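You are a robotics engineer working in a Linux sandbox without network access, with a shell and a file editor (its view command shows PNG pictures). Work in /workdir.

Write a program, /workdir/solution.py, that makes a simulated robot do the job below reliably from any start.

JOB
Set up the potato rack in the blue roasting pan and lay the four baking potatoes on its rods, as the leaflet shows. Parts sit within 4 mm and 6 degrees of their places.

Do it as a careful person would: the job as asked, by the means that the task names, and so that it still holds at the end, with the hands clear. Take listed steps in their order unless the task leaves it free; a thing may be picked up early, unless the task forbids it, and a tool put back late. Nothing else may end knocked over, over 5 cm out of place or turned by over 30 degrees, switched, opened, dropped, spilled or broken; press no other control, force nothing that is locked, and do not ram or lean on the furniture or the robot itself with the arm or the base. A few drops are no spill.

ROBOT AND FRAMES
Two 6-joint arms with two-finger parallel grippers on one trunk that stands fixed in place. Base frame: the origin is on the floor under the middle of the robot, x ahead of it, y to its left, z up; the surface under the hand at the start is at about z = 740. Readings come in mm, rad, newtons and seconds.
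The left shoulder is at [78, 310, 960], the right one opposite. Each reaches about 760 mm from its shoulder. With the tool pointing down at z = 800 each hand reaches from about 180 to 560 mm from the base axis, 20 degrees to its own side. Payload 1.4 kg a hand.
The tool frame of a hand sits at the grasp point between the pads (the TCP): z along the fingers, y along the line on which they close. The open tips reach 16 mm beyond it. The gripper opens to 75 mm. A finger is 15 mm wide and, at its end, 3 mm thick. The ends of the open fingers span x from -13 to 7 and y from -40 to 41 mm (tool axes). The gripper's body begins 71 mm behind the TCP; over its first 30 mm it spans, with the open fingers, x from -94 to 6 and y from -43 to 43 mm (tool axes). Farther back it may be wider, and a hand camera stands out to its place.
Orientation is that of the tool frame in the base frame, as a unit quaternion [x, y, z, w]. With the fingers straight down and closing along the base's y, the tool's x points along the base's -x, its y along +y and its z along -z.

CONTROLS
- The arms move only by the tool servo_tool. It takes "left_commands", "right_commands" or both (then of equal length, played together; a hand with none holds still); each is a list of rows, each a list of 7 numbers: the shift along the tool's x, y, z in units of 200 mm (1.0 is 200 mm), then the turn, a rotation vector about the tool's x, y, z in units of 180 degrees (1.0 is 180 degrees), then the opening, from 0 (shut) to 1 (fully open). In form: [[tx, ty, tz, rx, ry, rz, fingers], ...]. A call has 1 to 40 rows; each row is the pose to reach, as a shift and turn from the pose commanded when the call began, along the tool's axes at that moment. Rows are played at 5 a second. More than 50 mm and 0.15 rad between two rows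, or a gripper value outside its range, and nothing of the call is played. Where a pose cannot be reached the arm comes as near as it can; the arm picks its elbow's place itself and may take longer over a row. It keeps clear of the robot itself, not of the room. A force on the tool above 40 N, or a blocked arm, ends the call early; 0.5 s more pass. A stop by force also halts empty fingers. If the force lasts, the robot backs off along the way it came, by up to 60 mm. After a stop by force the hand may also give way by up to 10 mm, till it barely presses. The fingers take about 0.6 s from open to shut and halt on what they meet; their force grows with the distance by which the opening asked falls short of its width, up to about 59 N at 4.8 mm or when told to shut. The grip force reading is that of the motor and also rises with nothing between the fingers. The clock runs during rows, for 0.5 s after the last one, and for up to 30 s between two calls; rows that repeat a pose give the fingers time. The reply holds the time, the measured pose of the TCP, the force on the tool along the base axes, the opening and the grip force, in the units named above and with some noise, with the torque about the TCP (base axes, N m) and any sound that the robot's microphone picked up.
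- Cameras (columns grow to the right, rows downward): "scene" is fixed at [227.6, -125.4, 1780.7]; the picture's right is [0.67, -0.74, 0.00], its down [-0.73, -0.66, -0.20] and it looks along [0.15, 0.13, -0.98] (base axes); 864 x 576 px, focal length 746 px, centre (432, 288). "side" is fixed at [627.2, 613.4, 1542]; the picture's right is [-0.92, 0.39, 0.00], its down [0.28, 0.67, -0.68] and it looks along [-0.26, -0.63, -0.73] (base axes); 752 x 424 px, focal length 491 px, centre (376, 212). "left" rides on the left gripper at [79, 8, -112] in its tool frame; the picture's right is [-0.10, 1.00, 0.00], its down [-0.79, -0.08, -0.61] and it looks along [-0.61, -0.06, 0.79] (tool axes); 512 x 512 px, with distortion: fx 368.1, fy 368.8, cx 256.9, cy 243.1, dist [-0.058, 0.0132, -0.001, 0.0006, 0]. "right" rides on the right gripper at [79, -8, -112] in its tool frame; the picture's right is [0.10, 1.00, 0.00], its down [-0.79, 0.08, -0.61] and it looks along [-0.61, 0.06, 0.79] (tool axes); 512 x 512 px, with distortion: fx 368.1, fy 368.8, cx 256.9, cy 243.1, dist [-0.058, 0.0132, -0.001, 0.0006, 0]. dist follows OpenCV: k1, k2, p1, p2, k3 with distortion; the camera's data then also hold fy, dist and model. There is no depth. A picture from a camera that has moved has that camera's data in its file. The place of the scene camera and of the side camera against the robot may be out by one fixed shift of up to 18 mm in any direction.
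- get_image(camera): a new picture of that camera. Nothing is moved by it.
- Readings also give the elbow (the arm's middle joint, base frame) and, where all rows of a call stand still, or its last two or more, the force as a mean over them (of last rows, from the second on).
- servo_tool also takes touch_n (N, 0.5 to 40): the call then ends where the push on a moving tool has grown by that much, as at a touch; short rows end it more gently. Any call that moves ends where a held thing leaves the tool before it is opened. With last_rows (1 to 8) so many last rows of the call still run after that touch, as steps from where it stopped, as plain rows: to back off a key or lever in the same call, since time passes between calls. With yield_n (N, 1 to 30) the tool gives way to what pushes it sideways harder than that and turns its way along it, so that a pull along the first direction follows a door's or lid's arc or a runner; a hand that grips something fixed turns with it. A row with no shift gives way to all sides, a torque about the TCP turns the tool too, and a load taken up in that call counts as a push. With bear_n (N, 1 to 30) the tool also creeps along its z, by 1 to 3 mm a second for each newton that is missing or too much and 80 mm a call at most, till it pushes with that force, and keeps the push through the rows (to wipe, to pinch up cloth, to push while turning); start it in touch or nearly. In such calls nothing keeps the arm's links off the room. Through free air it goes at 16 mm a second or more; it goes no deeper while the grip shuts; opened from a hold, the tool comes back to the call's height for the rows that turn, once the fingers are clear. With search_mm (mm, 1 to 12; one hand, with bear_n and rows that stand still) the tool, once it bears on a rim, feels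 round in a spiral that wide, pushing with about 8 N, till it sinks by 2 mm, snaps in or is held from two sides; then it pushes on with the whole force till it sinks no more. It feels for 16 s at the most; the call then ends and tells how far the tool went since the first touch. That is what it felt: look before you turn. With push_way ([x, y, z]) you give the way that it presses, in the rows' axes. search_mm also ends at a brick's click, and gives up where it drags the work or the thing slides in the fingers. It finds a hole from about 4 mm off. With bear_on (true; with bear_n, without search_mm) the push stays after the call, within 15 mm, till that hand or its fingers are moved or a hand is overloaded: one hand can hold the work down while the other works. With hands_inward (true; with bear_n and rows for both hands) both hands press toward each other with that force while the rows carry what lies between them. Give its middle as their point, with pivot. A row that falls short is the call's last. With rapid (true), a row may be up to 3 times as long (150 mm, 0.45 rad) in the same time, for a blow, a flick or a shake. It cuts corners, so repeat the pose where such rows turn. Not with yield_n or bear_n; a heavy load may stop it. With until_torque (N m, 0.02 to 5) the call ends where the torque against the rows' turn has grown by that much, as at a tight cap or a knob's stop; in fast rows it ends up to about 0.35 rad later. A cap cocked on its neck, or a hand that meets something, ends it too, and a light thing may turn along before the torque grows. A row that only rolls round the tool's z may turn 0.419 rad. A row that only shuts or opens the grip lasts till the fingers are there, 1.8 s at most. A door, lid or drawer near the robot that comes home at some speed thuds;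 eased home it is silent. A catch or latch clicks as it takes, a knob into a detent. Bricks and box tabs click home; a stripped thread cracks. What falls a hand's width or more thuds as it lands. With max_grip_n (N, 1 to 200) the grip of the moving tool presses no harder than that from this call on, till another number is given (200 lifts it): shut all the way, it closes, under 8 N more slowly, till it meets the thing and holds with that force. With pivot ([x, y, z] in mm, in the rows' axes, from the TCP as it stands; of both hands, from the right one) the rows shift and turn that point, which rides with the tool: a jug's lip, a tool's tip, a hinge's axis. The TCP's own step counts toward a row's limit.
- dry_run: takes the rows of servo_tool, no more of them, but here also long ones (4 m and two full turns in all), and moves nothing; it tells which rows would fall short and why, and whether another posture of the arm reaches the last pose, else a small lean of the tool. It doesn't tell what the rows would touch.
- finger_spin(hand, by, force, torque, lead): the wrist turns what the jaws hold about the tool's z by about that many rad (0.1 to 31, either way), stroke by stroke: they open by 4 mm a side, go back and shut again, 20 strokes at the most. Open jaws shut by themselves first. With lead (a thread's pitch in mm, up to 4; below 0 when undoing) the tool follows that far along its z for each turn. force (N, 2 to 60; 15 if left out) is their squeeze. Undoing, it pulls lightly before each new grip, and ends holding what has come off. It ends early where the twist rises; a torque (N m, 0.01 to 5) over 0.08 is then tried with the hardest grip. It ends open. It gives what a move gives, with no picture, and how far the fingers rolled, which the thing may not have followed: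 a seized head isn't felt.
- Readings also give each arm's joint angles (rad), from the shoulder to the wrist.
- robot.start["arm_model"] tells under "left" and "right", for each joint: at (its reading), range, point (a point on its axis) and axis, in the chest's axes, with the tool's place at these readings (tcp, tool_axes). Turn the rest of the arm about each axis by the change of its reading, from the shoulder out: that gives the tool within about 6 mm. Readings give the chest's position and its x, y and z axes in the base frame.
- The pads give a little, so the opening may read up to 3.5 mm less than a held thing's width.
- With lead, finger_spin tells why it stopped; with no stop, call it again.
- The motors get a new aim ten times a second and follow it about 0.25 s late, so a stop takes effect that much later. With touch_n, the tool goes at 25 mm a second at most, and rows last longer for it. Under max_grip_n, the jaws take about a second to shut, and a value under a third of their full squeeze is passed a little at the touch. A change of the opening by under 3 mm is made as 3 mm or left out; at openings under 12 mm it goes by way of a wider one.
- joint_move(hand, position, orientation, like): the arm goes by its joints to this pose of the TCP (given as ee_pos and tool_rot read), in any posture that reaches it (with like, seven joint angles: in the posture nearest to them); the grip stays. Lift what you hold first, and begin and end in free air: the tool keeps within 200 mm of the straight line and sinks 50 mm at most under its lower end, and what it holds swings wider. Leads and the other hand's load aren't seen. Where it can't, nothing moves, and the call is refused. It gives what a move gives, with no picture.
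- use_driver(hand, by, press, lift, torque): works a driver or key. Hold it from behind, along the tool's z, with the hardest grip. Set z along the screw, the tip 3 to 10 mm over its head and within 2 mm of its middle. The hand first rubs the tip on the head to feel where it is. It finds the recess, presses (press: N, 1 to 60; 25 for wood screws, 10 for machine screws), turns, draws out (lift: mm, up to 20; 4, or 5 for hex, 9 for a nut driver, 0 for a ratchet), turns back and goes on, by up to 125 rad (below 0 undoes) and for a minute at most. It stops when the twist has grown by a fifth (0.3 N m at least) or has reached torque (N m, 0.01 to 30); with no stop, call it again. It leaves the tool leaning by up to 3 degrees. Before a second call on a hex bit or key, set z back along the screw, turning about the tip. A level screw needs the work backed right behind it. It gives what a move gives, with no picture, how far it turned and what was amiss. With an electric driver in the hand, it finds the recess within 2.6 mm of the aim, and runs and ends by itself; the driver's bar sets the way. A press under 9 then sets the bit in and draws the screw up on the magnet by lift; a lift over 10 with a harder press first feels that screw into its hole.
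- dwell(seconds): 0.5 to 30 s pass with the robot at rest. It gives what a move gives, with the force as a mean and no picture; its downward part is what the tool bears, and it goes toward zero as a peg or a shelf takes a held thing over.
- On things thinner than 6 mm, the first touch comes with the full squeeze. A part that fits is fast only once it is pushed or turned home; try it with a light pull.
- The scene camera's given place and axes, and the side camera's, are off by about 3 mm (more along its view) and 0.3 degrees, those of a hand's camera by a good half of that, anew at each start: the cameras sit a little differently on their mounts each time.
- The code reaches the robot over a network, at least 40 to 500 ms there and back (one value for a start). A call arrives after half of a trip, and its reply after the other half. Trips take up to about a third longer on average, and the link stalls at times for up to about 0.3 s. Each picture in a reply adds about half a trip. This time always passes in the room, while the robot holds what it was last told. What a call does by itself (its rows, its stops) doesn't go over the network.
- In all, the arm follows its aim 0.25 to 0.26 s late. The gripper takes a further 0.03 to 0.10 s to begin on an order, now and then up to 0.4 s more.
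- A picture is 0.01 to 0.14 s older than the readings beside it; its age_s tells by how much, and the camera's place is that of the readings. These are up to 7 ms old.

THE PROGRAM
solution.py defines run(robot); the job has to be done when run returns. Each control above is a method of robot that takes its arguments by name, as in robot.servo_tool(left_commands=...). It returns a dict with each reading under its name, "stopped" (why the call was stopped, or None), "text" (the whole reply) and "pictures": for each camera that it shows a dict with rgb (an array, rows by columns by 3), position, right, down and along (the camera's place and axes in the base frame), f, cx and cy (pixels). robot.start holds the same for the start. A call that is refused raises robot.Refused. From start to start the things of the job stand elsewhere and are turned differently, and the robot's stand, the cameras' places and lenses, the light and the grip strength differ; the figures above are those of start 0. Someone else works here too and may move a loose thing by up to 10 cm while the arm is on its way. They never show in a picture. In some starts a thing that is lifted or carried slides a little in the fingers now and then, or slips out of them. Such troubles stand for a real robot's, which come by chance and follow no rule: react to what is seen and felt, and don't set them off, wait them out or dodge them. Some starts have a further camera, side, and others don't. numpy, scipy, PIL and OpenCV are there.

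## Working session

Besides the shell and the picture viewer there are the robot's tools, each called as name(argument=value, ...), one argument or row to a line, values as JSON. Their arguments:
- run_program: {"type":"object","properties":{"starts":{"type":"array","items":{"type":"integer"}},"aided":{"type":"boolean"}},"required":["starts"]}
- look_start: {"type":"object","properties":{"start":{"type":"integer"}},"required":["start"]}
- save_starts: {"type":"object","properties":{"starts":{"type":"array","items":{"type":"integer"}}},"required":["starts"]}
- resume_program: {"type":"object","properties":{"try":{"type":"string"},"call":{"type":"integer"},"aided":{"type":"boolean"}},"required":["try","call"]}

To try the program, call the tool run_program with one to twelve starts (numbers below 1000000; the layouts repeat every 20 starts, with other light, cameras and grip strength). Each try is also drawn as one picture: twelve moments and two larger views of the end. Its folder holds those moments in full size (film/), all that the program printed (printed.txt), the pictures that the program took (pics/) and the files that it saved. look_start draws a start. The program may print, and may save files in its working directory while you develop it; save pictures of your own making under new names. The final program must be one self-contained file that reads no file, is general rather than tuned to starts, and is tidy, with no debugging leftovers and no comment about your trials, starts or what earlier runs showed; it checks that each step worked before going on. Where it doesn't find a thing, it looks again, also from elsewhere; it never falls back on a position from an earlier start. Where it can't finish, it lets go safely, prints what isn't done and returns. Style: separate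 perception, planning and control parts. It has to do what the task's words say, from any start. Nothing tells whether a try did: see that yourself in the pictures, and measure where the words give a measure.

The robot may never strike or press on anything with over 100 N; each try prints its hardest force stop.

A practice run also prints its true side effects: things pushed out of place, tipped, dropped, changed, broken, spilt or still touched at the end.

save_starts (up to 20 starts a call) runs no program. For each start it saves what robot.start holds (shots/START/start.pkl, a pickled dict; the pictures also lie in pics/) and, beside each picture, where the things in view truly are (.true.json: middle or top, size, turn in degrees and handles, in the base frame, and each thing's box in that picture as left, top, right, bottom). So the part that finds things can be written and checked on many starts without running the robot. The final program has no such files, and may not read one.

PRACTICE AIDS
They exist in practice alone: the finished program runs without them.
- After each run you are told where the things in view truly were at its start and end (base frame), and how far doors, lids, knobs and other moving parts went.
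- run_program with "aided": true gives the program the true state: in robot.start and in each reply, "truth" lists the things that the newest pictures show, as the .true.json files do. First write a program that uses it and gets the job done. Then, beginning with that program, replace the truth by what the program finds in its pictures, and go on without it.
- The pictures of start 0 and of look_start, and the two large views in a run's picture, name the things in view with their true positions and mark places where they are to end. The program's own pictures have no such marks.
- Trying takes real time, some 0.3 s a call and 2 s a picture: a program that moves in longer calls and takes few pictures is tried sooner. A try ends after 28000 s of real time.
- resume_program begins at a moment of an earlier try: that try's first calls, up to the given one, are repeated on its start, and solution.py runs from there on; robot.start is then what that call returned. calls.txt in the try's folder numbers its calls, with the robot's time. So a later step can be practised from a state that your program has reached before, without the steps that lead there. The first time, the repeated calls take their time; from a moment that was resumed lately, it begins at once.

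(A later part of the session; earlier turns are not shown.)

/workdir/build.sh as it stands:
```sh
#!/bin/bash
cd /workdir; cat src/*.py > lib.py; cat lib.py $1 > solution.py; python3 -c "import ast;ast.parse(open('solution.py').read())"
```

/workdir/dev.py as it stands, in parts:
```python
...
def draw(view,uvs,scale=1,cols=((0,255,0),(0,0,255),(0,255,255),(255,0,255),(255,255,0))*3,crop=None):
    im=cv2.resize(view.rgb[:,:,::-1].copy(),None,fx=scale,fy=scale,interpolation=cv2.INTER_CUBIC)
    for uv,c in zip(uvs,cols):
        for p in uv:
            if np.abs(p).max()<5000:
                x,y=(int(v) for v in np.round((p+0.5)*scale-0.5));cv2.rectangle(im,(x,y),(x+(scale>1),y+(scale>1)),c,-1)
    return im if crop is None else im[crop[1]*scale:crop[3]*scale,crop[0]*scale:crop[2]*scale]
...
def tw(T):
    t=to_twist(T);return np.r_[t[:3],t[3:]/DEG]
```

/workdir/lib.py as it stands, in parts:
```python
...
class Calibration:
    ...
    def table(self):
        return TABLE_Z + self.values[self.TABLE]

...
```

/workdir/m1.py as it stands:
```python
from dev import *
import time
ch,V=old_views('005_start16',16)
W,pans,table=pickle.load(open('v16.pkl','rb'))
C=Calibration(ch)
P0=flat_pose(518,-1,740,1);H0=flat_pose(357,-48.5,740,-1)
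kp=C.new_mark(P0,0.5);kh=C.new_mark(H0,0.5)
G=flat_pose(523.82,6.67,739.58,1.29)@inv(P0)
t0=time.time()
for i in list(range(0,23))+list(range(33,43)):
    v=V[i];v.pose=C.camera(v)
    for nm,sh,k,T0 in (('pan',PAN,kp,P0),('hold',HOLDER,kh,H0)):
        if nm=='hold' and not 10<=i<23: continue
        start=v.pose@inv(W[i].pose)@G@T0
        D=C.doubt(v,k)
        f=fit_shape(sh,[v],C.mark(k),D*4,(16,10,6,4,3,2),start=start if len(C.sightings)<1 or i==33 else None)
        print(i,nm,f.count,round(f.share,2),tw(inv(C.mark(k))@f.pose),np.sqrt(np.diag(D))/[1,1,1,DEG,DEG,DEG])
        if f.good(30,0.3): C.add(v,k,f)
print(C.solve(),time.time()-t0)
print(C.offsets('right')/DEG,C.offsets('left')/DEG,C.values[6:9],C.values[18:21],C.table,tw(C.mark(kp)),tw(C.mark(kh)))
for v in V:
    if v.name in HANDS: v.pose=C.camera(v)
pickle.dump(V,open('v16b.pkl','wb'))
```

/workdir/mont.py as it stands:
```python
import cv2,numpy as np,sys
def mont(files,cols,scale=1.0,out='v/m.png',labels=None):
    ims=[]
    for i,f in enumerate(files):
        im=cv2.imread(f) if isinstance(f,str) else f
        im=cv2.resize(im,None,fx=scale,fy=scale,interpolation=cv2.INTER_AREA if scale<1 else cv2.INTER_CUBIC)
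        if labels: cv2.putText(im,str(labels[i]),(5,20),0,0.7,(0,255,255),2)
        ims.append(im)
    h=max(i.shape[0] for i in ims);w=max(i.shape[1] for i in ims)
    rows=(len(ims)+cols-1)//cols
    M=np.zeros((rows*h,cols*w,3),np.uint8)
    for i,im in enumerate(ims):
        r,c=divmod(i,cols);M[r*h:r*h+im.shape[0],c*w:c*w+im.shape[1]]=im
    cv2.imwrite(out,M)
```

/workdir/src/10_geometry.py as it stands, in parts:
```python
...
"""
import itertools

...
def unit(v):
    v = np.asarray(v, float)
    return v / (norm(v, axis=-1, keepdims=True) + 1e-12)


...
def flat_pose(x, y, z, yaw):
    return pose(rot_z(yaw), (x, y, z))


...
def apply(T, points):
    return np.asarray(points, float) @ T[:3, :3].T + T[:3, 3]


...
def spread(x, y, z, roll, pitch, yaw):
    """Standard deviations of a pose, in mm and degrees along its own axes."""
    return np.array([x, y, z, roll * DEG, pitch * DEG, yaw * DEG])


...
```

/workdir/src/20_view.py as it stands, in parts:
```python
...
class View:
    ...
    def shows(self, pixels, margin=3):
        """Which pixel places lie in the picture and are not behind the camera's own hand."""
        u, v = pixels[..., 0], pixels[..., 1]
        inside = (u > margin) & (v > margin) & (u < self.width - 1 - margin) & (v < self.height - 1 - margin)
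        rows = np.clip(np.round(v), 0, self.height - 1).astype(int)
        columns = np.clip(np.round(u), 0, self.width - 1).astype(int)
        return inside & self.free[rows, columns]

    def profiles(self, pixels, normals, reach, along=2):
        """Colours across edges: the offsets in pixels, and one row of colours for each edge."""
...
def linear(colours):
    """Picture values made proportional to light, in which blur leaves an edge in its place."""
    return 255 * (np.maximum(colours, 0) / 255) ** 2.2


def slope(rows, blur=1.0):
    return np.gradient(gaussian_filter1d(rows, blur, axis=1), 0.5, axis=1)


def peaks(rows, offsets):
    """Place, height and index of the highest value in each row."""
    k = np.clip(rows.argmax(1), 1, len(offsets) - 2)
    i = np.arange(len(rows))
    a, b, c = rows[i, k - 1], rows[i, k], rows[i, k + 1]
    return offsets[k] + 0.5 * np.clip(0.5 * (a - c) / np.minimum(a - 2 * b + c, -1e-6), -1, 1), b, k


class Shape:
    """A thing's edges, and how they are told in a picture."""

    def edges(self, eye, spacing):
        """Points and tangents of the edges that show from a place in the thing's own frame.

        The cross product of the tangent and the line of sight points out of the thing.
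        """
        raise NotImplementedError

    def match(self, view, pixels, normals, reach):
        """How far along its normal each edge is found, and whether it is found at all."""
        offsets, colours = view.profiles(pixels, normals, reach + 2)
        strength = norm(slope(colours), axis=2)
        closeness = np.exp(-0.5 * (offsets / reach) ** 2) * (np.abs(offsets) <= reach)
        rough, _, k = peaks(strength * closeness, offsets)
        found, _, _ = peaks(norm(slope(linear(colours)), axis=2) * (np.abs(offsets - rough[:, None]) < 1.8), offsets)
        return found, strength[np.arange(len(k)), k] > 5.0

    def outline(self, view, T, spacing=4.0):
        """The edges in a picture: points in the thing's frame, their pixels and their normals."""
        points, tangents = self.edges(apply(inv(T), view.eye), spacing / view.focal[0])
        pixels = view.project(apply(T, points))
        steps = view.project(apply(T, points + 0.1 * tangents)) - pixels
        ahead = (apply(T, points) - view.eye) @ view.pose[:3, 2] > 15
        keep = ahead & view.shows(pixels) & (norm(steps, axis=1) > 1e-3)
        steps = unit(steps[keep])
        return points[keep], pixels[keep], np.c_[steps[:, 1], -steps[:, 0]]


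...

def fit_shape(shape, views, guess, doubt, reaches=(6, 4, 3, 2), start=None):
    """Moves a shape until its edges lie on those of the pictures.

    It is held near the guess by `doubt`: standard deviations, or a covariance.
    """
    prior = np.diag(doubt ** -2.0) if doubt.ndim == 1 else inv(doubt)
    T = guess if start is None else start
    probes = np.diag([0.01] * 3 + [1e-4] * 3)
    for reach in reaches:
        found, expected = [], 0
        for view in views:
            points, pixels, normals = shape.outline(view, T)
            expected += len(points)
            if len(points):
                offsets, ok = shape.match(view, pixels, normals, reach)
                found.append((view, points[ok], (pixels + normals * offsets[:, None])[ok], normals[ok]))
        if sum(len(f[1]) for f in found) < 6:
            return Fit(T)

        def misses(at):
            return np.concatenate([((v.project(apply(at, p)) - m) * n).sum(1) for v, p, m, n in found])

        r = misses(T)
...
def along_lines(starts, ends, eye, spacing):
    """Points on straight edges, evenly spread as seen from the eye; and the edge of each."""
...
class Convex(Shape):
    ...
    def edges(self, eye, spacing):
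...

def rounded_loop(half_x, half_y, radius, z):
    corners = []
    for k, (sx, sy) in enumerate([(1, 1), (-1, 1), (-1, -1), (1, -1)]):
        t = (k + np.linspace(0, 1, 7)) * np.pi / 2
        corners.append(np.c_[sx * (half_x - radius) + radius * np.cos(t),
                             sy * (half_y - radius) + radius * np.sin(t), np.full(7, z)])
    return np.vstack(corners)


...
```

View /workdir/v/a.png

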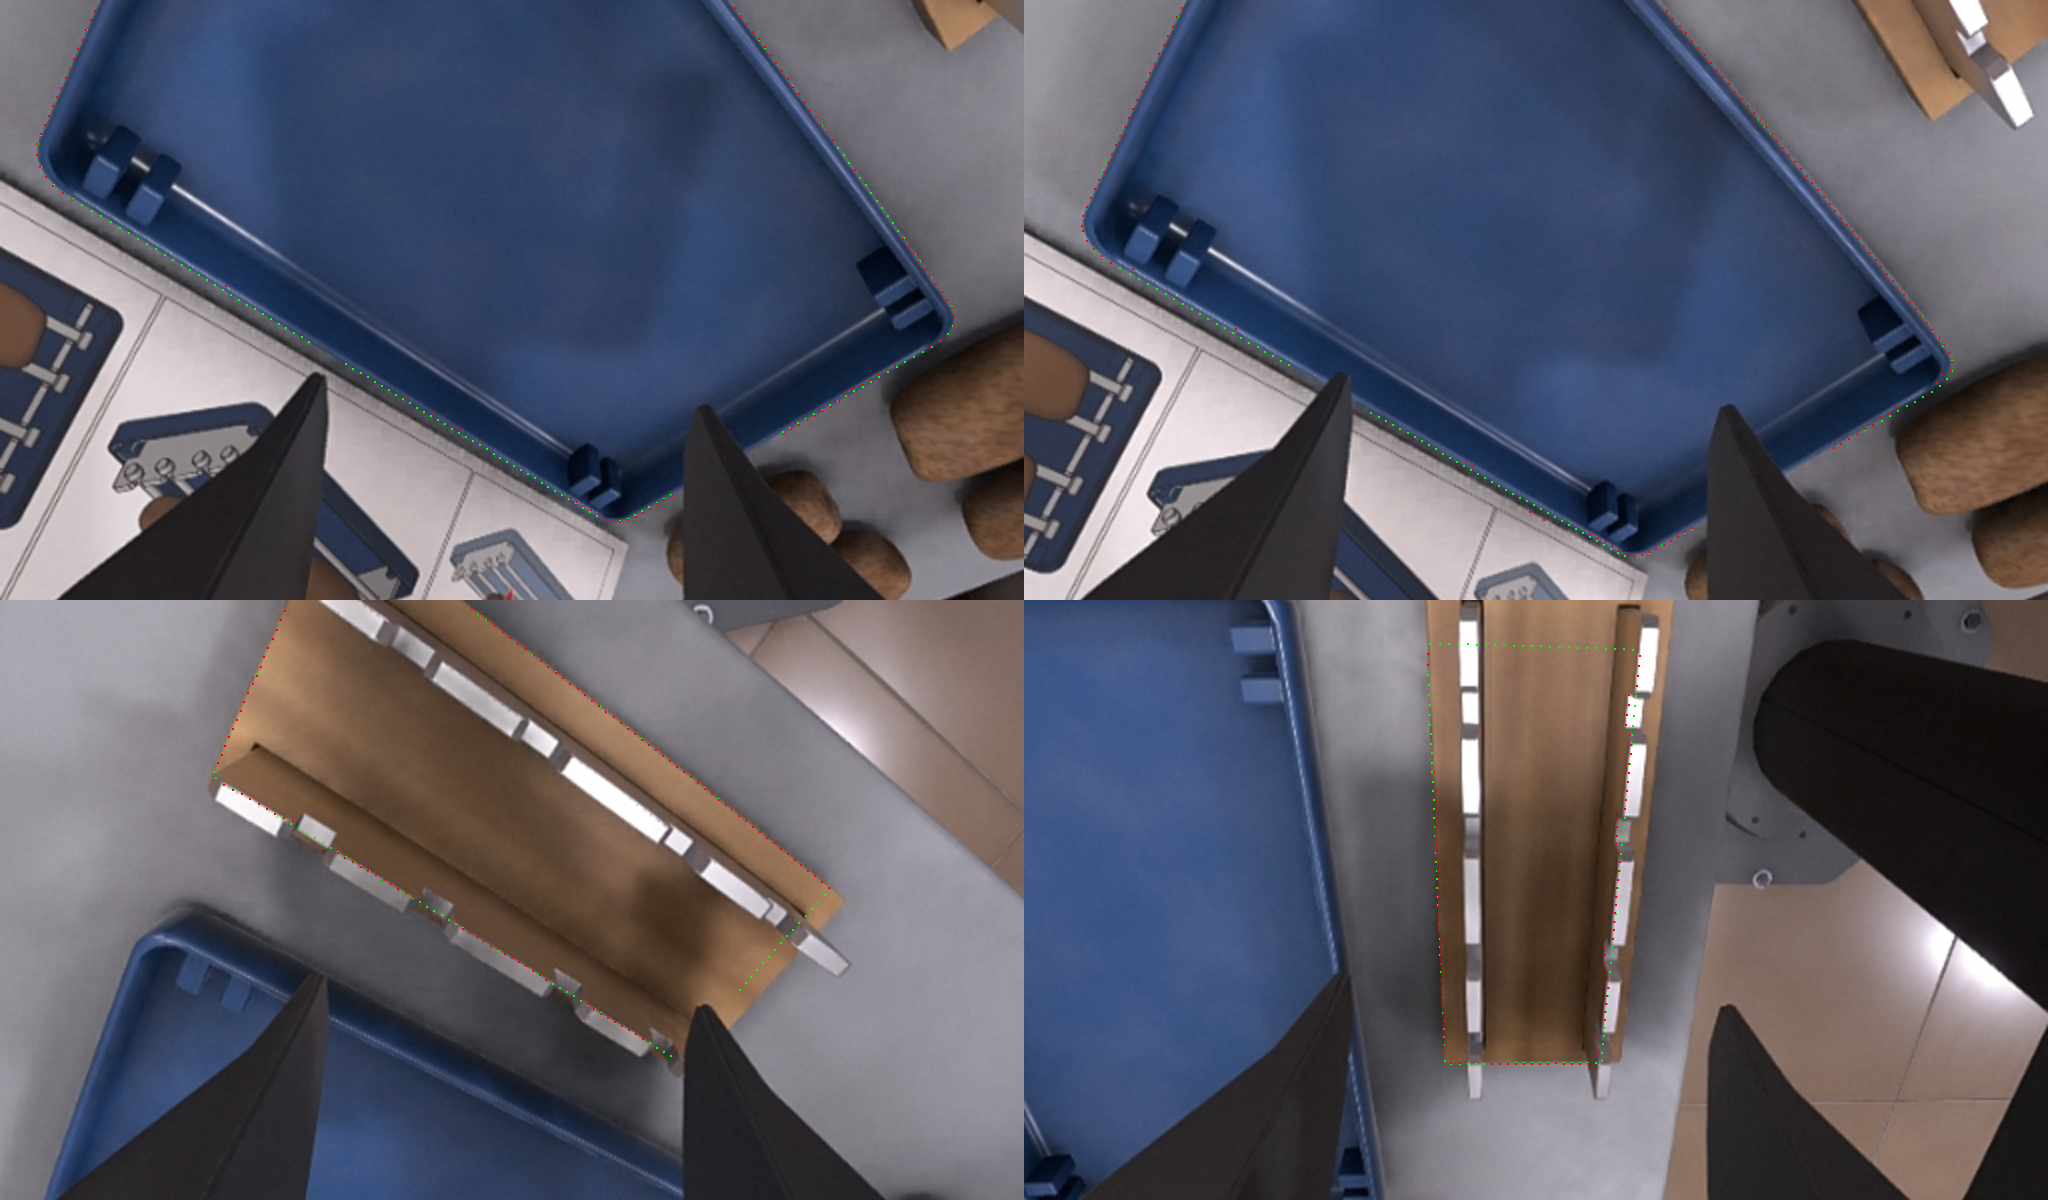

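```bash
cd /workdir; python3 - <<'E'
p='/workdir/src/20_view.py';s=open(p).read()
a=s.index('def rounded_loop')
s=s[:a]
s=s.replace('''        keep = ahead & view.shows(pixels) & (norm(steps, axis=1) > 1e-3)
''','''        keep = ahead & view.shows(pixels) & (norm(steps, axis=1) > 1e-3)
        for low, high in self.covers:
            keep &= ~behind_box(points, eye, low, high)
''').replace('''        points, tangents = self.edges(apply(inv(T), view.eye), spacing / view.focal[0])
''','''        eye = apply(inv(T), view.eye)
        points, tangents = self.edges(eye, spacing / view.focal[0])
''').replace('''    """A thing's edges, and how they are told in a picture."""
''','''    """A thing's edges, and how they are told in a picture.

    `covers` are boxes in its own frame that hide what lies behind them.
    """

    covers = ()

    def covered(self, boxes):
        other = copy.copy(self)
        other.covers = tuple(boxes)
        return other
''').replace('''class Shape:
''','''def behind_box(points, eye, low, high):
    rays = points - eye + 1e-9
    a, b = (np.asarray(low) - eye) / rays, (np.asarray(high) - eye) / rays
    enter, leave = np.minimum(a, b).max(1), np.maximum(a, b).min(1)
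    return (enter < leave) & (enter < 1) & (leave > 0)


class Shape:
''')
open(p,'w').write(s)
p='/workdir/src/10_geometry.py';s=open(p).read()
s=s.replace("import itertools","import copy\nimport itertools");open(p,'w').write(s)
E
cat > src/25_things.py <<'E'
def blueness(colours):
    return np.log((colours[..., 2] + 8) / (colours[..., 0] + 8))


class Coloured(Convex):
    """A blue (hue 1) or brown (hue -1) thing, told from what is round it by its colour."""

    def __init__(self, vertices, hue, least, step):
        super().__init__(vertices)
        self.hue, self.least, self.step = hue, least, step

    def match(self, view, pixels, normals, reach):
        offsets, colours = view.profiles(pixels, normals, reach + 5)
        tint = self.hue * blueness(gaussian_filter1d(colours, 1.0, axis=1))
        rough, _, k = peaks(-slope(tint, 1.5) * (np.abs(offsets) <= reach), offsets)
        i, inner, outer = np.arange(len(k)), np.maximum(k - 7, 0), np.minimum(k + 7, len(offsets) - 1)
        light = linear(colours)
        own, other = light[i, inner], unit(light[i, outer])
        amount = np.einsum("ijk,ik->ij", light, own - other * (own * other).sum(1, keepdims=True))
        found, _, _ = peaks(-slope(amount) * (np.abs(offsets - rough[:, None]) < 2.6), offsets)
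        ok = (tint[i, inner] - tint[i, outer] > self.step) & (tint[i, inner] > self.least)
        return found, ok & (tint[i, outer] < self.least + 0.1)


def rounded_loop(half_x, half_y, radius, z):
    corners = []
    for k, (sx, sy) in enumerate([(1, 1), (-1, 1), (-1, -1), (1, -1)]):
        t = (k + np.linspace(0, 1, 7)) * np.pi / 2
        corners.append(np.c_[sx * (half_x - radius) + radius * np.cos(t),
                             sy * (half_y - radius) + radius * np.sin(t), np.full(7, z)])
    return np.vstack(corners)


def pan_vertices(a=85, b=135, r=12.3, e=2.4, a0=83.8, b0=133.8, e0=6.4, h=28):
    loops = []
    for t in np.linspace(0, np.pi / 2, 4):
        c, s = 1 - np.cos(t), 1 - np.sin(t)
        loops.append(rounded_loop(a - e * c, b - e * c, r - e * c, h - e * s))
        loops.append(rounded_loop(a0 - e0 * c, b0 - e0 * c, r - e0 * c, e0 * s))
    return np.vstack(loops)


def corners(low, high):
    return np.array(list(itertools.product(*zip(low, high))), float)


PAN = Coloured(pan_vertices(), 1, 0.3, 0.2)
HOLDER = Coloured(corners((-38, -88, 0), (38, 88, 18)), -1, 0.35, 0.3).covered(
    [((x - 5, -83, 18), (x + 5, 83, 61)) for x in (-24, 24)])

E
./build.sh; cat > m2.py <<'E'
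from dev import *
V=pickle.load(open('v16b.pkl','rb'))
P0=flat_pose(516.8,-1.8,740.6,0.73);H0=flat_pose(357.2,-47.4,740.6,-1.1)
ims=[]
for i,sh,T in ((7,PAN,P0),(6,PAN,P0),(13,HOLDER,H0),(18,HOLDER,H0)):
    v=V[i];f=fit_shape(sh,[v],T,spread(5,5,5,.7,.7,.7),(10,6,4,3,2,2))
    p,uv,n=sh.outline(v,f.pose);o,ok=sh.match(v,uv,n,4)
    print(i,f.count,f.share,tw(inv(T)@f.pose));print(np.round(o[ok],1))
E
python3 m2.py; python3 m1.py
```

```text
7 142 0.8987341772151899 [ 1.27 -3.21 -2.38  0.75  0.33 -0.11]
[ 1.6  0.6  0.2  0.1 -0.   0.   0.   0.   0.   0.1  0.1 -0.  -0.  -0.1 -2.4 -0.   0.1  0.1  0.1  0.1  0.   0.1  0.1  0.1  0.1  0.   0.   0.  -0.1 -0.2 -0.1 -0.1 -0.2
 -0.3 -0.3 -0.3 -0.3 -0.3 -0.7 -0.3 -0.3 -0.3 -0.8  2.4 -0.6 -0.8 -0.7  2.2  2.1 -0.6  2.1  2.1  2.2  2.   1.8  1.7  1.1 -0.6 -0.3 -1.9 -2.4 -2.3 -1.4 -0.7 -0.7 -0.7
 -0.7 -0.7 -0.6 -0.6 -0.2 -0.2 -0.2  0.3 -0.1 -0.1  0.3  1.   0.8  1.   1.2  1.2  0.8  0.3  0.3 -0.2 -0.7 -1.2 -1.2 -1.2 -1.1 -1.1 -1.1 -1.1 -1.2 -1.2 -1.2 -1.2 -1.2
 -1.2 -1.1 -1.1 -1.2 -0.7 -0.6 -1.1 -1.1 -1.1 -0.6 -0.6 -1.1 -0.6 -0.6 -0.6 -0.6 -0.7 -0.7 -0.6 -0.6 -0.7 -0.7 -0.6 -0.6 -0.2 -0.1 -0.1 -0.1 -0.1 -0.1  0.3  0.4  0.3
 -0.3 -0.7 -0.5  0.3 -0.5 -0.6 -0.4 -0.3 -0.4 -0.4 -0.4 -0.4 -0.3 -0.3  0.2 -0.4 -0.2 -0.3 -0.1  0.1 -0.   3.5  3.4  3.4  3.2  2.6]
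6 137 0.845679012345679 [ 3.27 -3.11 -1.49  0.69  0.75 -0.29]
[ 1.4  0.5  0.1  0.2  0.1 -0.  -0.1 -2.1  0.  -2.  -0.1  0.2 -2.2  0.1 -0.   0.1  0.1 -2.2 -2.2  0.1  0.1  0.2 -2.3 -2.3  0.2  0.2  0.2  0.2  0.2  0.2  0.2  0.2  0.7
  0.7  0.7  0.7  0.7  0.7  0.2  0.2  0.2  0.2  0.2  0.7  0.7  0.2  0.2  0.2  0.2  0.2  0.2  0.2  0.2  0.2  0.2  0.2  0.2  0.2  0.2  0.2  0.2  0.2  0.2  0.2  0.2 -0.2
 -0.1 -0.2 -0.1 -0.1  0.3  0.8  4.3  4.3  4.   2.5  0.3 -0.1 -2.2 -2.3 -2.  -0.7 -0.7 -0.6 -0.2 -0.2 -0.1  0.3  0.3  0.3  0.4  2.   2.   2.   2.2  2.3  2.3  2.2  1.8
  1.3  0.6 -0.7 -1.2 -1.1 -1.2 -0.7 -0.7 -1.2 -2.2 -1.2 -1.1 -1.1 -1.2 -0.2 -1.2 -0.7 -0.7 -0.7 -0.7 -0.7 -0.7 -0.7 -0.7 -0.7 -0.7 -0.7 -0.7 -0.7 -0.7 -0.7 -0.7 -0.7
 -0.7 -0.7 -0.7 -0.6 -0.2 -0.5 -0.5 -0.3 -0.7 -0.6  0.3 -0.4  0.3  0.2 -0.4 -0.3 -0.3 -0.4 -0.3 -0.4 -0.3 -0.3 -0.4  0.1  0.8  1.4  3.   2.9  2.9  2.8  2.2]
13 78 1.0 [-3.38 -0.78 -1.9  -0.03  0.05  0.23]
[ 0.  -0.1 -0.  -0.1 -0.   0.   0.1 -0.  -0.2 -0.2 -0.   0.1 -0.1 -0.   0.2  0.2  0.   0.   0.   0.   0.   0.1  0.1  0.1  0.   0.  -0.  -0.  -0.   0.   0.  -0.  -0.
 -0.1 -0.1 -0.1 -0.1  0.  -0.1 -0.  -0.  -0.1 -0.1 -0.1 -0.   0.1  0.1 -0.  -0.1 -0.1 -0.1 -0.  -0.   0.   0.1  0.  -0.1 -0.  -0.   0.   0.   0.   0.   0.1  0.   0.1
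  0.2  0.1  0.   0.2  0.1  0.1 -0.  -0.1 -0.1 -0.1 -0.  -0. ]
18 92 0.7076923076923077 [ -1.2   20.25 -34.36   0.64  -0.15   0.2 ]
[-0.7 -0.5 -0.6 -0.4 -0.7 -4.1 -3.9 -3.5 -2.6 -0.7 -0.2 -0.5 -0.2 -0.2 -0.2 -0.2 -0.2 -0.2 -3.5 -3.3 -2.8 -1.7 -0.7 -0.2 -0.2 -0.3 -0.2 -0.2 -0.2 -0.2 -0.2 -0.1 -1.6
 -3.1 -2.8 -1.7 -0.6 -0.2 -0.2 -0.2 -0.2 -0.2  0.  -3.4 -3.3 -2.1 -1.6  0.3  0.3  0.3  0.3  0.3  0.3  0.1 -0.  -0.   0.1 -0.4 -0.5 -0.2 -0.2 -0.5 -0.3 -0.3 -0.4 -0.
  0.1 -0.  -0.1 -0.2 -0.1 -0.1 -0.1 -0.1 -0.2  0.4  0.2  0.  -0.  -0.2 -0.4 -0.4 -0.1  0.   0.1 -0.  -0.1 -0.1 -0.2 -0.5 -0.5 -0.4 -0.1 -0.2 -0.5 -0.5 -0.5 -0.5 -0.5
 -0.4  0.1  0.1 -0.  -0.3 -0.4 -0.6]
0 pan 124 1.0 [ 7.08  8.26  5.75  0.21 -2.73 -0.84] [20.35 21.98 21.57  2.63  3.08  2.83]
1 pan 128 0.82 [ 3.7  -0.14 -1.32 -0.24  0.82 -0.82] [3.18 3.28 3.08 0.43 0.5  0.45]
2 pan 122 0.69 [0.02 1.58 1.25 0.19 0.07 0.35] [3.03 2.91 2.87 0.37 0.43 0.39]
3 pan 152 0.9 [ 2.69 -0.37 -1.97 -0.04  0.77  0.09] [2.67 2.72 2.57 0.35 0.4  0.36]
4 pan 141 0.83 [ 0.99 -1.51 -0.21  0.11  0.63 -0.1 ] [2.48 2.54 2.49 0.33 0.39 0.35]
5 pan 145 0.91 [ 0.6  -0.36 -1.27  0.06  0.17  0.17] [2.56 2.59 2.44 0.32 0.38 0.34]
6 pan 134 0.83 [-0.32 -1.16  0.29  0.33 -0.01  0.06] [2.42 2.46 2.4  0.31 0.37 0.33]
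7 pan 133 0.85 [-1.68 -0.55 -0.47  0.1  -0.19  0.11] [2.33 2.42 2.35 0.3  0.37 0.33]
8 pan 141 0.91 [ 0.5   1.18 -0.74  0.26 -0.36  0.14] [2.54 2.45 2.42 0.3  0.37 0.32]
9 pan 132 0.94 [-1.73  1.87 -0.44 -0.46 -0.37  0.16] [2.56 2.45 2.38 0.31 0.39 0.32]
10 pan 132 0.99 [-4.93  4.37  3.79  0.02 -1.18  0.75] [2.6  2.91 2.76 0.33 0.36 0.32]
10 hold 84 0.98 [-3.05  2.89 -1.94  0.06  0.14  0.68] [2.5  2.48 1.89 0.33 0.35 0.37]
11 pan 98 0.99 [-2.87  1.49  2.71 -0.06 -0.67  0.33] [2.4  2.55 2.56 0.31 0.35 0.32]
11 hold 93 0.97 [-0.8   1.38 -2.36 -0.04 -0.01  0.27] [2.33 2.18 1.73 0.31 0.34 0.35]
12 pan 42 0.69 [ 0.12  3.39  1.18 -0.72 -0.52  1.69] [2.39 2.48 2.45 0.3  0.35 0.31]
12 hold 82 0.96 [-0.7  -0.3  -1.28 -0.11  0.06  0.18] [2.35 2.12 1.68 0.3  0.34 0.34]
13 pan 35 0.43 [-1.14  4.15  1.13 -0.49 -0.34  1.55] [2.16 2.33 2.34 0.3  0.34 0.31]
13 hold 77 1.0 [-3.74  1.32 -1.34 -0.1   0.27  0.55] [2.13 1.98 1.6  0.31 0.33 0.33]
14 pan 71 0.57 [ 0.69  5.88  3.57 -0.46 -0.51  1.49] [2.31 2.46 2.48 0.3  0.34 0.31]
14 hold 65 0.94 [ 0.55  3.07  0.19  0.28 -0.27  0.34] [2.25 2.1  1.68 0.31 0.33 0.33]
15 pan 106 0.75 [ 3.47  8.82  2.02 -0.05 -1.43 -0.29] [2.5  2.59 2.9  0.29 0.35 0.31]
15 hold 79 0.94 [ 1.26  2.48  2.1   0.11 -0.22  0.  ] [2.39 2.14 2.03 0.3  0.34 0.32]
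16 pan 84 0.64 [ 0.35  9.6   0.7  -0.06 -1.07  0.11] [2.38 2.5  2.73 0.29 0.34 0.31]
16 hold 79 0.94 [-0.49  3.39  1.07  0.06 -0.07  0.13] [2.27 2.05 1.86 0.3  0.34 0.32]
17 pan 51 0.76 [ 6.43  0.06  0.03  0.46  0.53 -0.86] [2.49 2.53 2.66 0.31 0.37 0.31]
17 hold 55 1.0 [ 0.48 -0.06  0.14  0.   -0.07 -0.04] [2.4  2.09 1.78 0.31 0.36 0.31]
18 pan 49 0.88 [-1.19  0.24 -0.3  -0.02  0.1   0.08] [2.3  2.64 2.4  0.33 0.34 0.31]
18 hold 59 0.45 [ -2.04  13.02 -23.46   0.51   0.85   0.38] [2.21 2.27 1.63 0.33 0.33 0.32]
19 pan 47 1.0 [ 0.72  0.42  1.1   0.18 -0.09 -0.16] [2.29 2.63 2.45 0.34 0.35 0.31]
19 hold 54 0.93 [-1.71 -1.56 -0.57 -0.04  0.23 -0.15] [2.2  2.25 1.65 0.34 0.34 0.31]
20 pan 63 0.46 [-1.94  4.3   4.55 -0.04 -0.67  0.54] [2.03 2.88 2.78 0.39 0.28 0.3 ]
20 hold 88 0.97 [-1.    4.55  1.76  0.36 -0.05  0.39] [1.87 2.5  1.97 0.39 0.27 0.3 ]
21 pan 56 0.45 [ 0.18  2.11  3.39  0.04 -0.61  0.28] [1.98 2.8  2.77 0.37 0.28 0.3 ]
21 hold 88 0.98 [ 1.15  2.61  1.26  0.29 -0.13  0.08] [1.83 2.4  1.97 0.37 0.28 0.3 ]
22 pan 53 0.49 [ 0.35  1.67  2.74  0.07 -0.5   0.23] [2.03 2.72 2.77 0.35 0.29 0.3 ]
22 hold 89 0.98 [ 1.05  1.72  0.72  0.27 -0.1   0.02] [1.89 2.31 1.94 0.35 0.29 0.31]
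33 pan 124 1.0 [-0.71 -3.41  2.38 -0.8  -0.35  0.21] [20.59 21.98 21.47  2.66  3.05  2.84]
34 pan 102 0.8 [ 0.74 -0.2   1.05 -0.47 -0.06 -0.04] [3.17 3.38 3.17 0.46 0.47 0.44]
35 pan 120 0.75 [ 5.8   0.97  0.14 -0.02  1.24  0.69] [2.86 2.93 2.8  0.39 0.41 0.38]
36 pan 127 0.79 [ 3.22  1.35 -2.96 -0.42  1.52  0.51] [2.87 2.86 2.7  0.37 0.4  0.36]
37 pan 116 0.72 [ 0.53  1.18 -2.46 -0.13  0.95  0.23] [2.67 2.7  2.57 0.36 0.39 0.35]
38 pan 125 0.79 [-2.44  1.39 -0.48  0.08  0.12 -0.06] [2.64 2.59 2.54 0.34 0.39 0.34]
39 pan 124 0.84 [-1.61 -2.73  0.45 -0.16 -0.84 -0.62] [2.47 2.55 2.41 0.33 0.38 0.33]
40 pan 113 0.78 [-2.72 -1.82  1.73 -0.19 -0.73 -0.27] [2.36 2.42 2.39 0.32 0.37 0.33]
41 pan 135 0.92 [ 0.26  0.64  0.43 -0.08 -0.39 -0.  ] [2.55 2.53 2.4  0.31 0.37 0.32]
42 pan 137 1.0 [-1.65 -0.64  0.23  0.2  -0.36 -0.11] [2.43 2.42 2.37 0.31 0.37 0.32]
[ 1.69  5.45  2.38  6.56  6.23  4.01  3.88  2.7   2.72  1.96  4.02  1.26  3.39  0.74  5.28  0.95  4.63  2.09  5.59  1.52  8.65  0.82  7.85  1.62  5.35  0.53  0.59 16.78
  1.06  1.74  2.79  1.58  2.28  1.09  2.05  1.09  3.98  3.47  3.48  6.76  5.36  2.31  2.67  3.25  1.77  2.28] 2.8305728435516357
[-1.64  0.24 -0.54  1.88 -1.63 -1.75] [ 0.64 -1.45  3.36 -1.79  1.3  -0.09] [-0.39  0.7  -0.03] [ 3.37 -1.45 -0.01] 740.7927885561488 [518.11  -1.12 740.79   0.     0.     0.86] [356.43 -47.7  740.79   0.     0.    -1.07]
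```

```bash
cd /workdir; cat > m3.py <<'E'
from dev import *
V=pickle.load(open('v16b.pkl','rb'))
def z(i,x,y,w=100,h=70,s=8):
    im=V[i].rgb[y:y+h,x:x+w,::-1]
    return cv2.resize(np.clip(255*(im/255.)**0.7,0,255).astype(np.uint8),None,fx=s,fy=s,interpolation=cv2.INTER_CUBIC)
mont([z(7,10,45),z(7,400,110),z(7,250,200),z(18,60,0),z(33,60,150),z(13,60,140)],2,1,'v/a.png')
E
python3 m3.py
```

```text
(no output)
```

View /workdir/v/a.png

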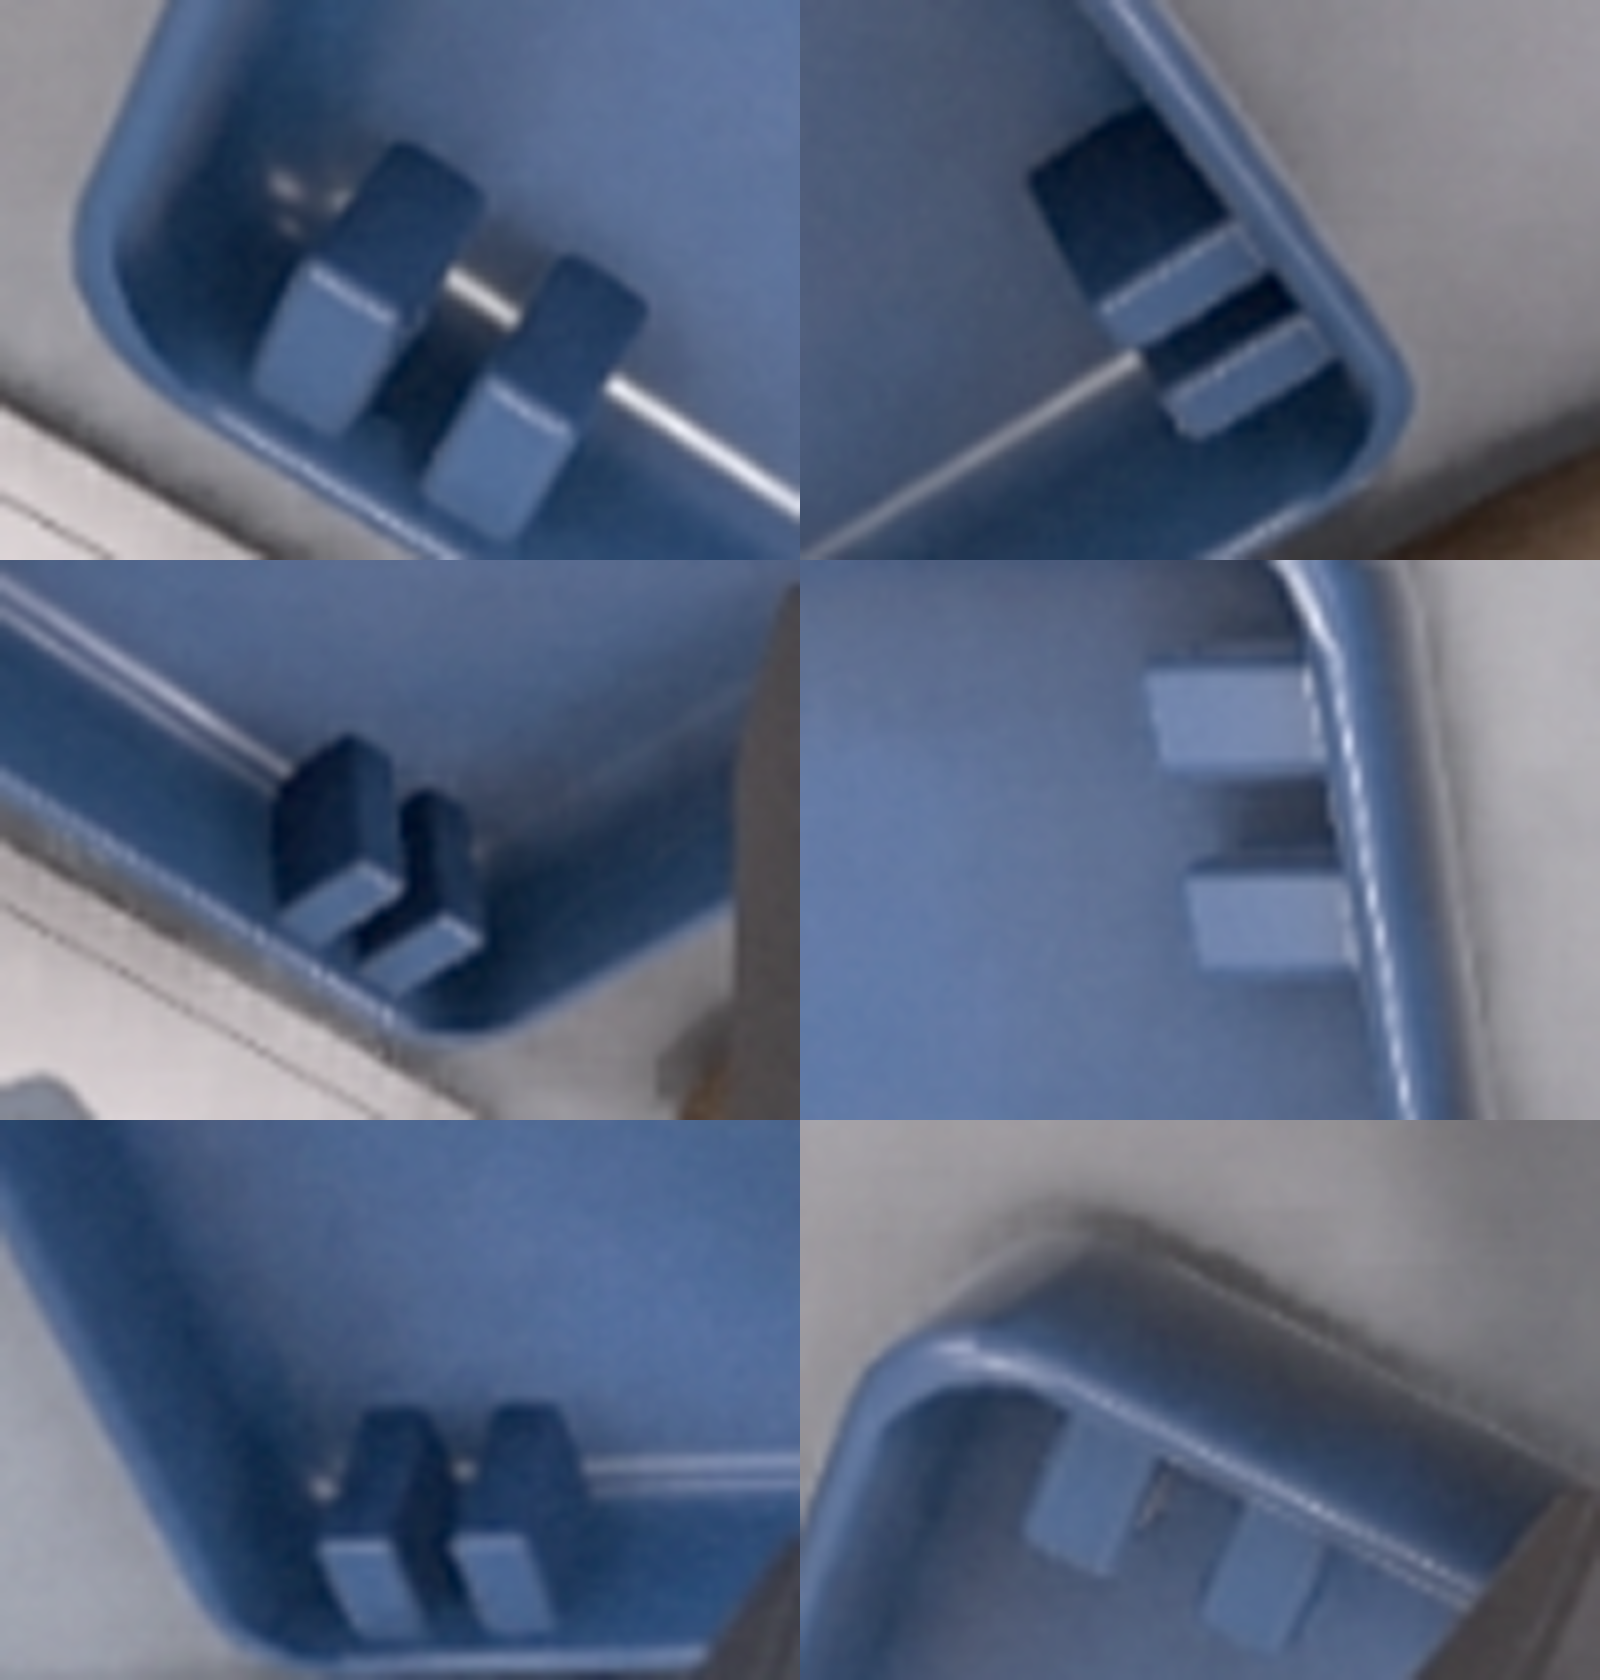

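```bash
cd /workdir; python3 - <<'E'
p='/workdir/src/20_view.py';s=open(p).read()
s=s.replace('''        for view in views:
            points, pixels, normals = shape.outline(view, T)
            expected += len(points)
            if len(points):
                offsets, ok = shape.match(view, pixels, normals, reach)''','''        for view, shape in itertools.product(views, shapes):
            points, pixels, normals = shape.outline(view, T)
            expected += len(points)
            if len(points):
                offsets, ok = shape.match(view, pixels, normals, reach)''').replace('def fit_shape(shape,','def fit_shape(shapes,')
s=s.replace("other.covers = tuple(boxes)","other.covers = self.covers + tuple(boxes)")
open(p,'w').write(s)
p='/workdir/src/25_things.py';s=open(p).read()
a=s.index('PAN = ')
s=s[:a]+'''class PanRim(Coloured):
    """The pan's outline where it is the rim; lower down, the glossy wall mirrors the table."""

    bias = 0.5

    def edges(self, eye, spacing):
        points, tangents = super().edges(eye, spacing)
        return points[points[:, 2] > 24], tangents[points[:, 2] > 24]

    def match(self, view, pixels, normals, reach):
        offsets, colours = view.profiles(pixels, normals, reach + 5)
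        tint = blueness(gaussian_filter1d(colours, 1.0, axis=1))
        rough, _, k = peaks(-slope(tint, 1.5) * (np.abs(offsets) <= reach), offsets)
        i, inner, outer = np.arange(len(k)), np.maximum(k - 7, 0), np.minimum(k + 7, len(offsets) - 1)
        red = linear(colours[..., 0])
        found, rise, k = peaks(slope(red) * (np.abs(offsets - rough[:, None]) < 2.6), offsets)
        before, after, beyond = (red[i, np.clip(k + n, 0, len(offsets) - 1)] for n in (-4, 3, 6))
        ok = (tint[i, inner] - tint[i, outer] > self.step) & (tint[i, outer] < 0.35)
        return found + self.bias, ok & (rise > 1.0) & (beyond > 1.25 * before) & (beyond > 0.8 * after)


class Tops(Shape):
    """Level rectangles that face up and are lighter than what is round them."""

    def __init__(self, rectangles):
        loops = np.array([[(x0, y0, z), (x0, y1, z), (x1, y1, z), (x1, y0, z)] for x0, x1, y0, y1, z in rectangles], float)
        self.starts, self.ends = loops.reshape(-1, 3), np.roll(loops, -1, 1).reshape(-1, 3)
        inset = 1.0 * unit(self.ends - self.starts)
        self.starts, self.ends = self.starts + inset, self.ends - inset

    def edges(self, eye, spacing):
        return along_lines(self.starts, self.ends, eye, 0.7 * spacing)[:2]

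    def match(self, view, pixels, normals, reach):
        reach = min(reach, 5)
        offsets, colours = view.profiles(pixels, normals, reach + 2, along=1)
        light = colours.mean(2)
        _, fall, k = peaks(-slope(light) * np.exp(-0.5 * (offsets / reach) ** 2) * (np.abs(offsets) <= reach), offsets)
        found, _, _ = peaks(-slope(linear(light)) * (np.abs(offsets - offsets[k, None]) < 1.6), offsets)
        return found, (fall > 2.0) & (blueness(colours[np.arange(len(k)), k]) > 0.25)


def posts(x0=66, y0=99.5, y1=106.5, y2=113.5, y3=120.5, z=25):
    tops = [sorted([sx * x0, sx * 84]) + sorted([sy * a, sy * b]) + [z]
            for sx in (1, -1) for sy in (1, -1) for a, b in ((y0, y1), (y2, y3))]
    return Tops(tops).covered([((sx * 83 - 3.5, -135, 0), (sx * 83 + 3.5, 135, 28.5)) for sx in (1, -1)])


PAN = (PanRim(pan_vertices(), 1, 0.3, 0.2), posts())
HOLDER = (Coloured(corners((-38, -88, 0), (38, 88, 18)), -1, 0.35, 0.3).covered(
    [((x - 5, -83, 18), (x + 5, 83, 61)) for x in (-24, 24)]),)

'''
open(p,'w').write(s)
E
./build.sh; cat >> dev.py <<'E'
def show(v,shapes,T,scale=2,crop=None,reach=3):
    U=[];M=[]
    for sh in shapes:
        p,uv,n=sh.outline(v,T)
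        if len(p): o,ok=sh.match(v,uv,n,reach);U.append(uv);M.append((uv+n*o[:,None])[ok])
    return draw(v,[np.vstack(U),np.vstack(M)] if U else [],scale,crop=crop)
E
cat > m2.py <<'E'
from dev import *
V=pickle.load(open('v16b.pkl','rb'))
P0=flat_pose(516.8,-1.8,740.6,0.73)
ims=[]
for i in (7,12,18,33):
    v=V[i];f=fit_shape(PAN,[v],P0,spread(5,5,5,.7,.7,.7),(10,6,4,3,2,2))
    print(i,f.count,f.share,tw(inv(P0)@f.pose))
    ims.append(show(v,PAN,f.pose,2,crop=(0,0,512,360)))
mont(ims,2,1,'v/a.png')
E
python3 m2.py
```

```text
7 176 0.7719298245614035 [ 0.28 -3.09 -0.66  0.27 -0.32  0.08]
12 39 0.9285714285714286 [-3.38 -0.04 -0.3   0.07 -0.18  0.15]
18 44 0.9777777777777777 [-4.85 -1.59 -0.79  0.18 -0.05  0.15]
33 135 0.7336956521739131 [-0.95  0.19  1.02 -0.38 -0.74 -0.15]
```

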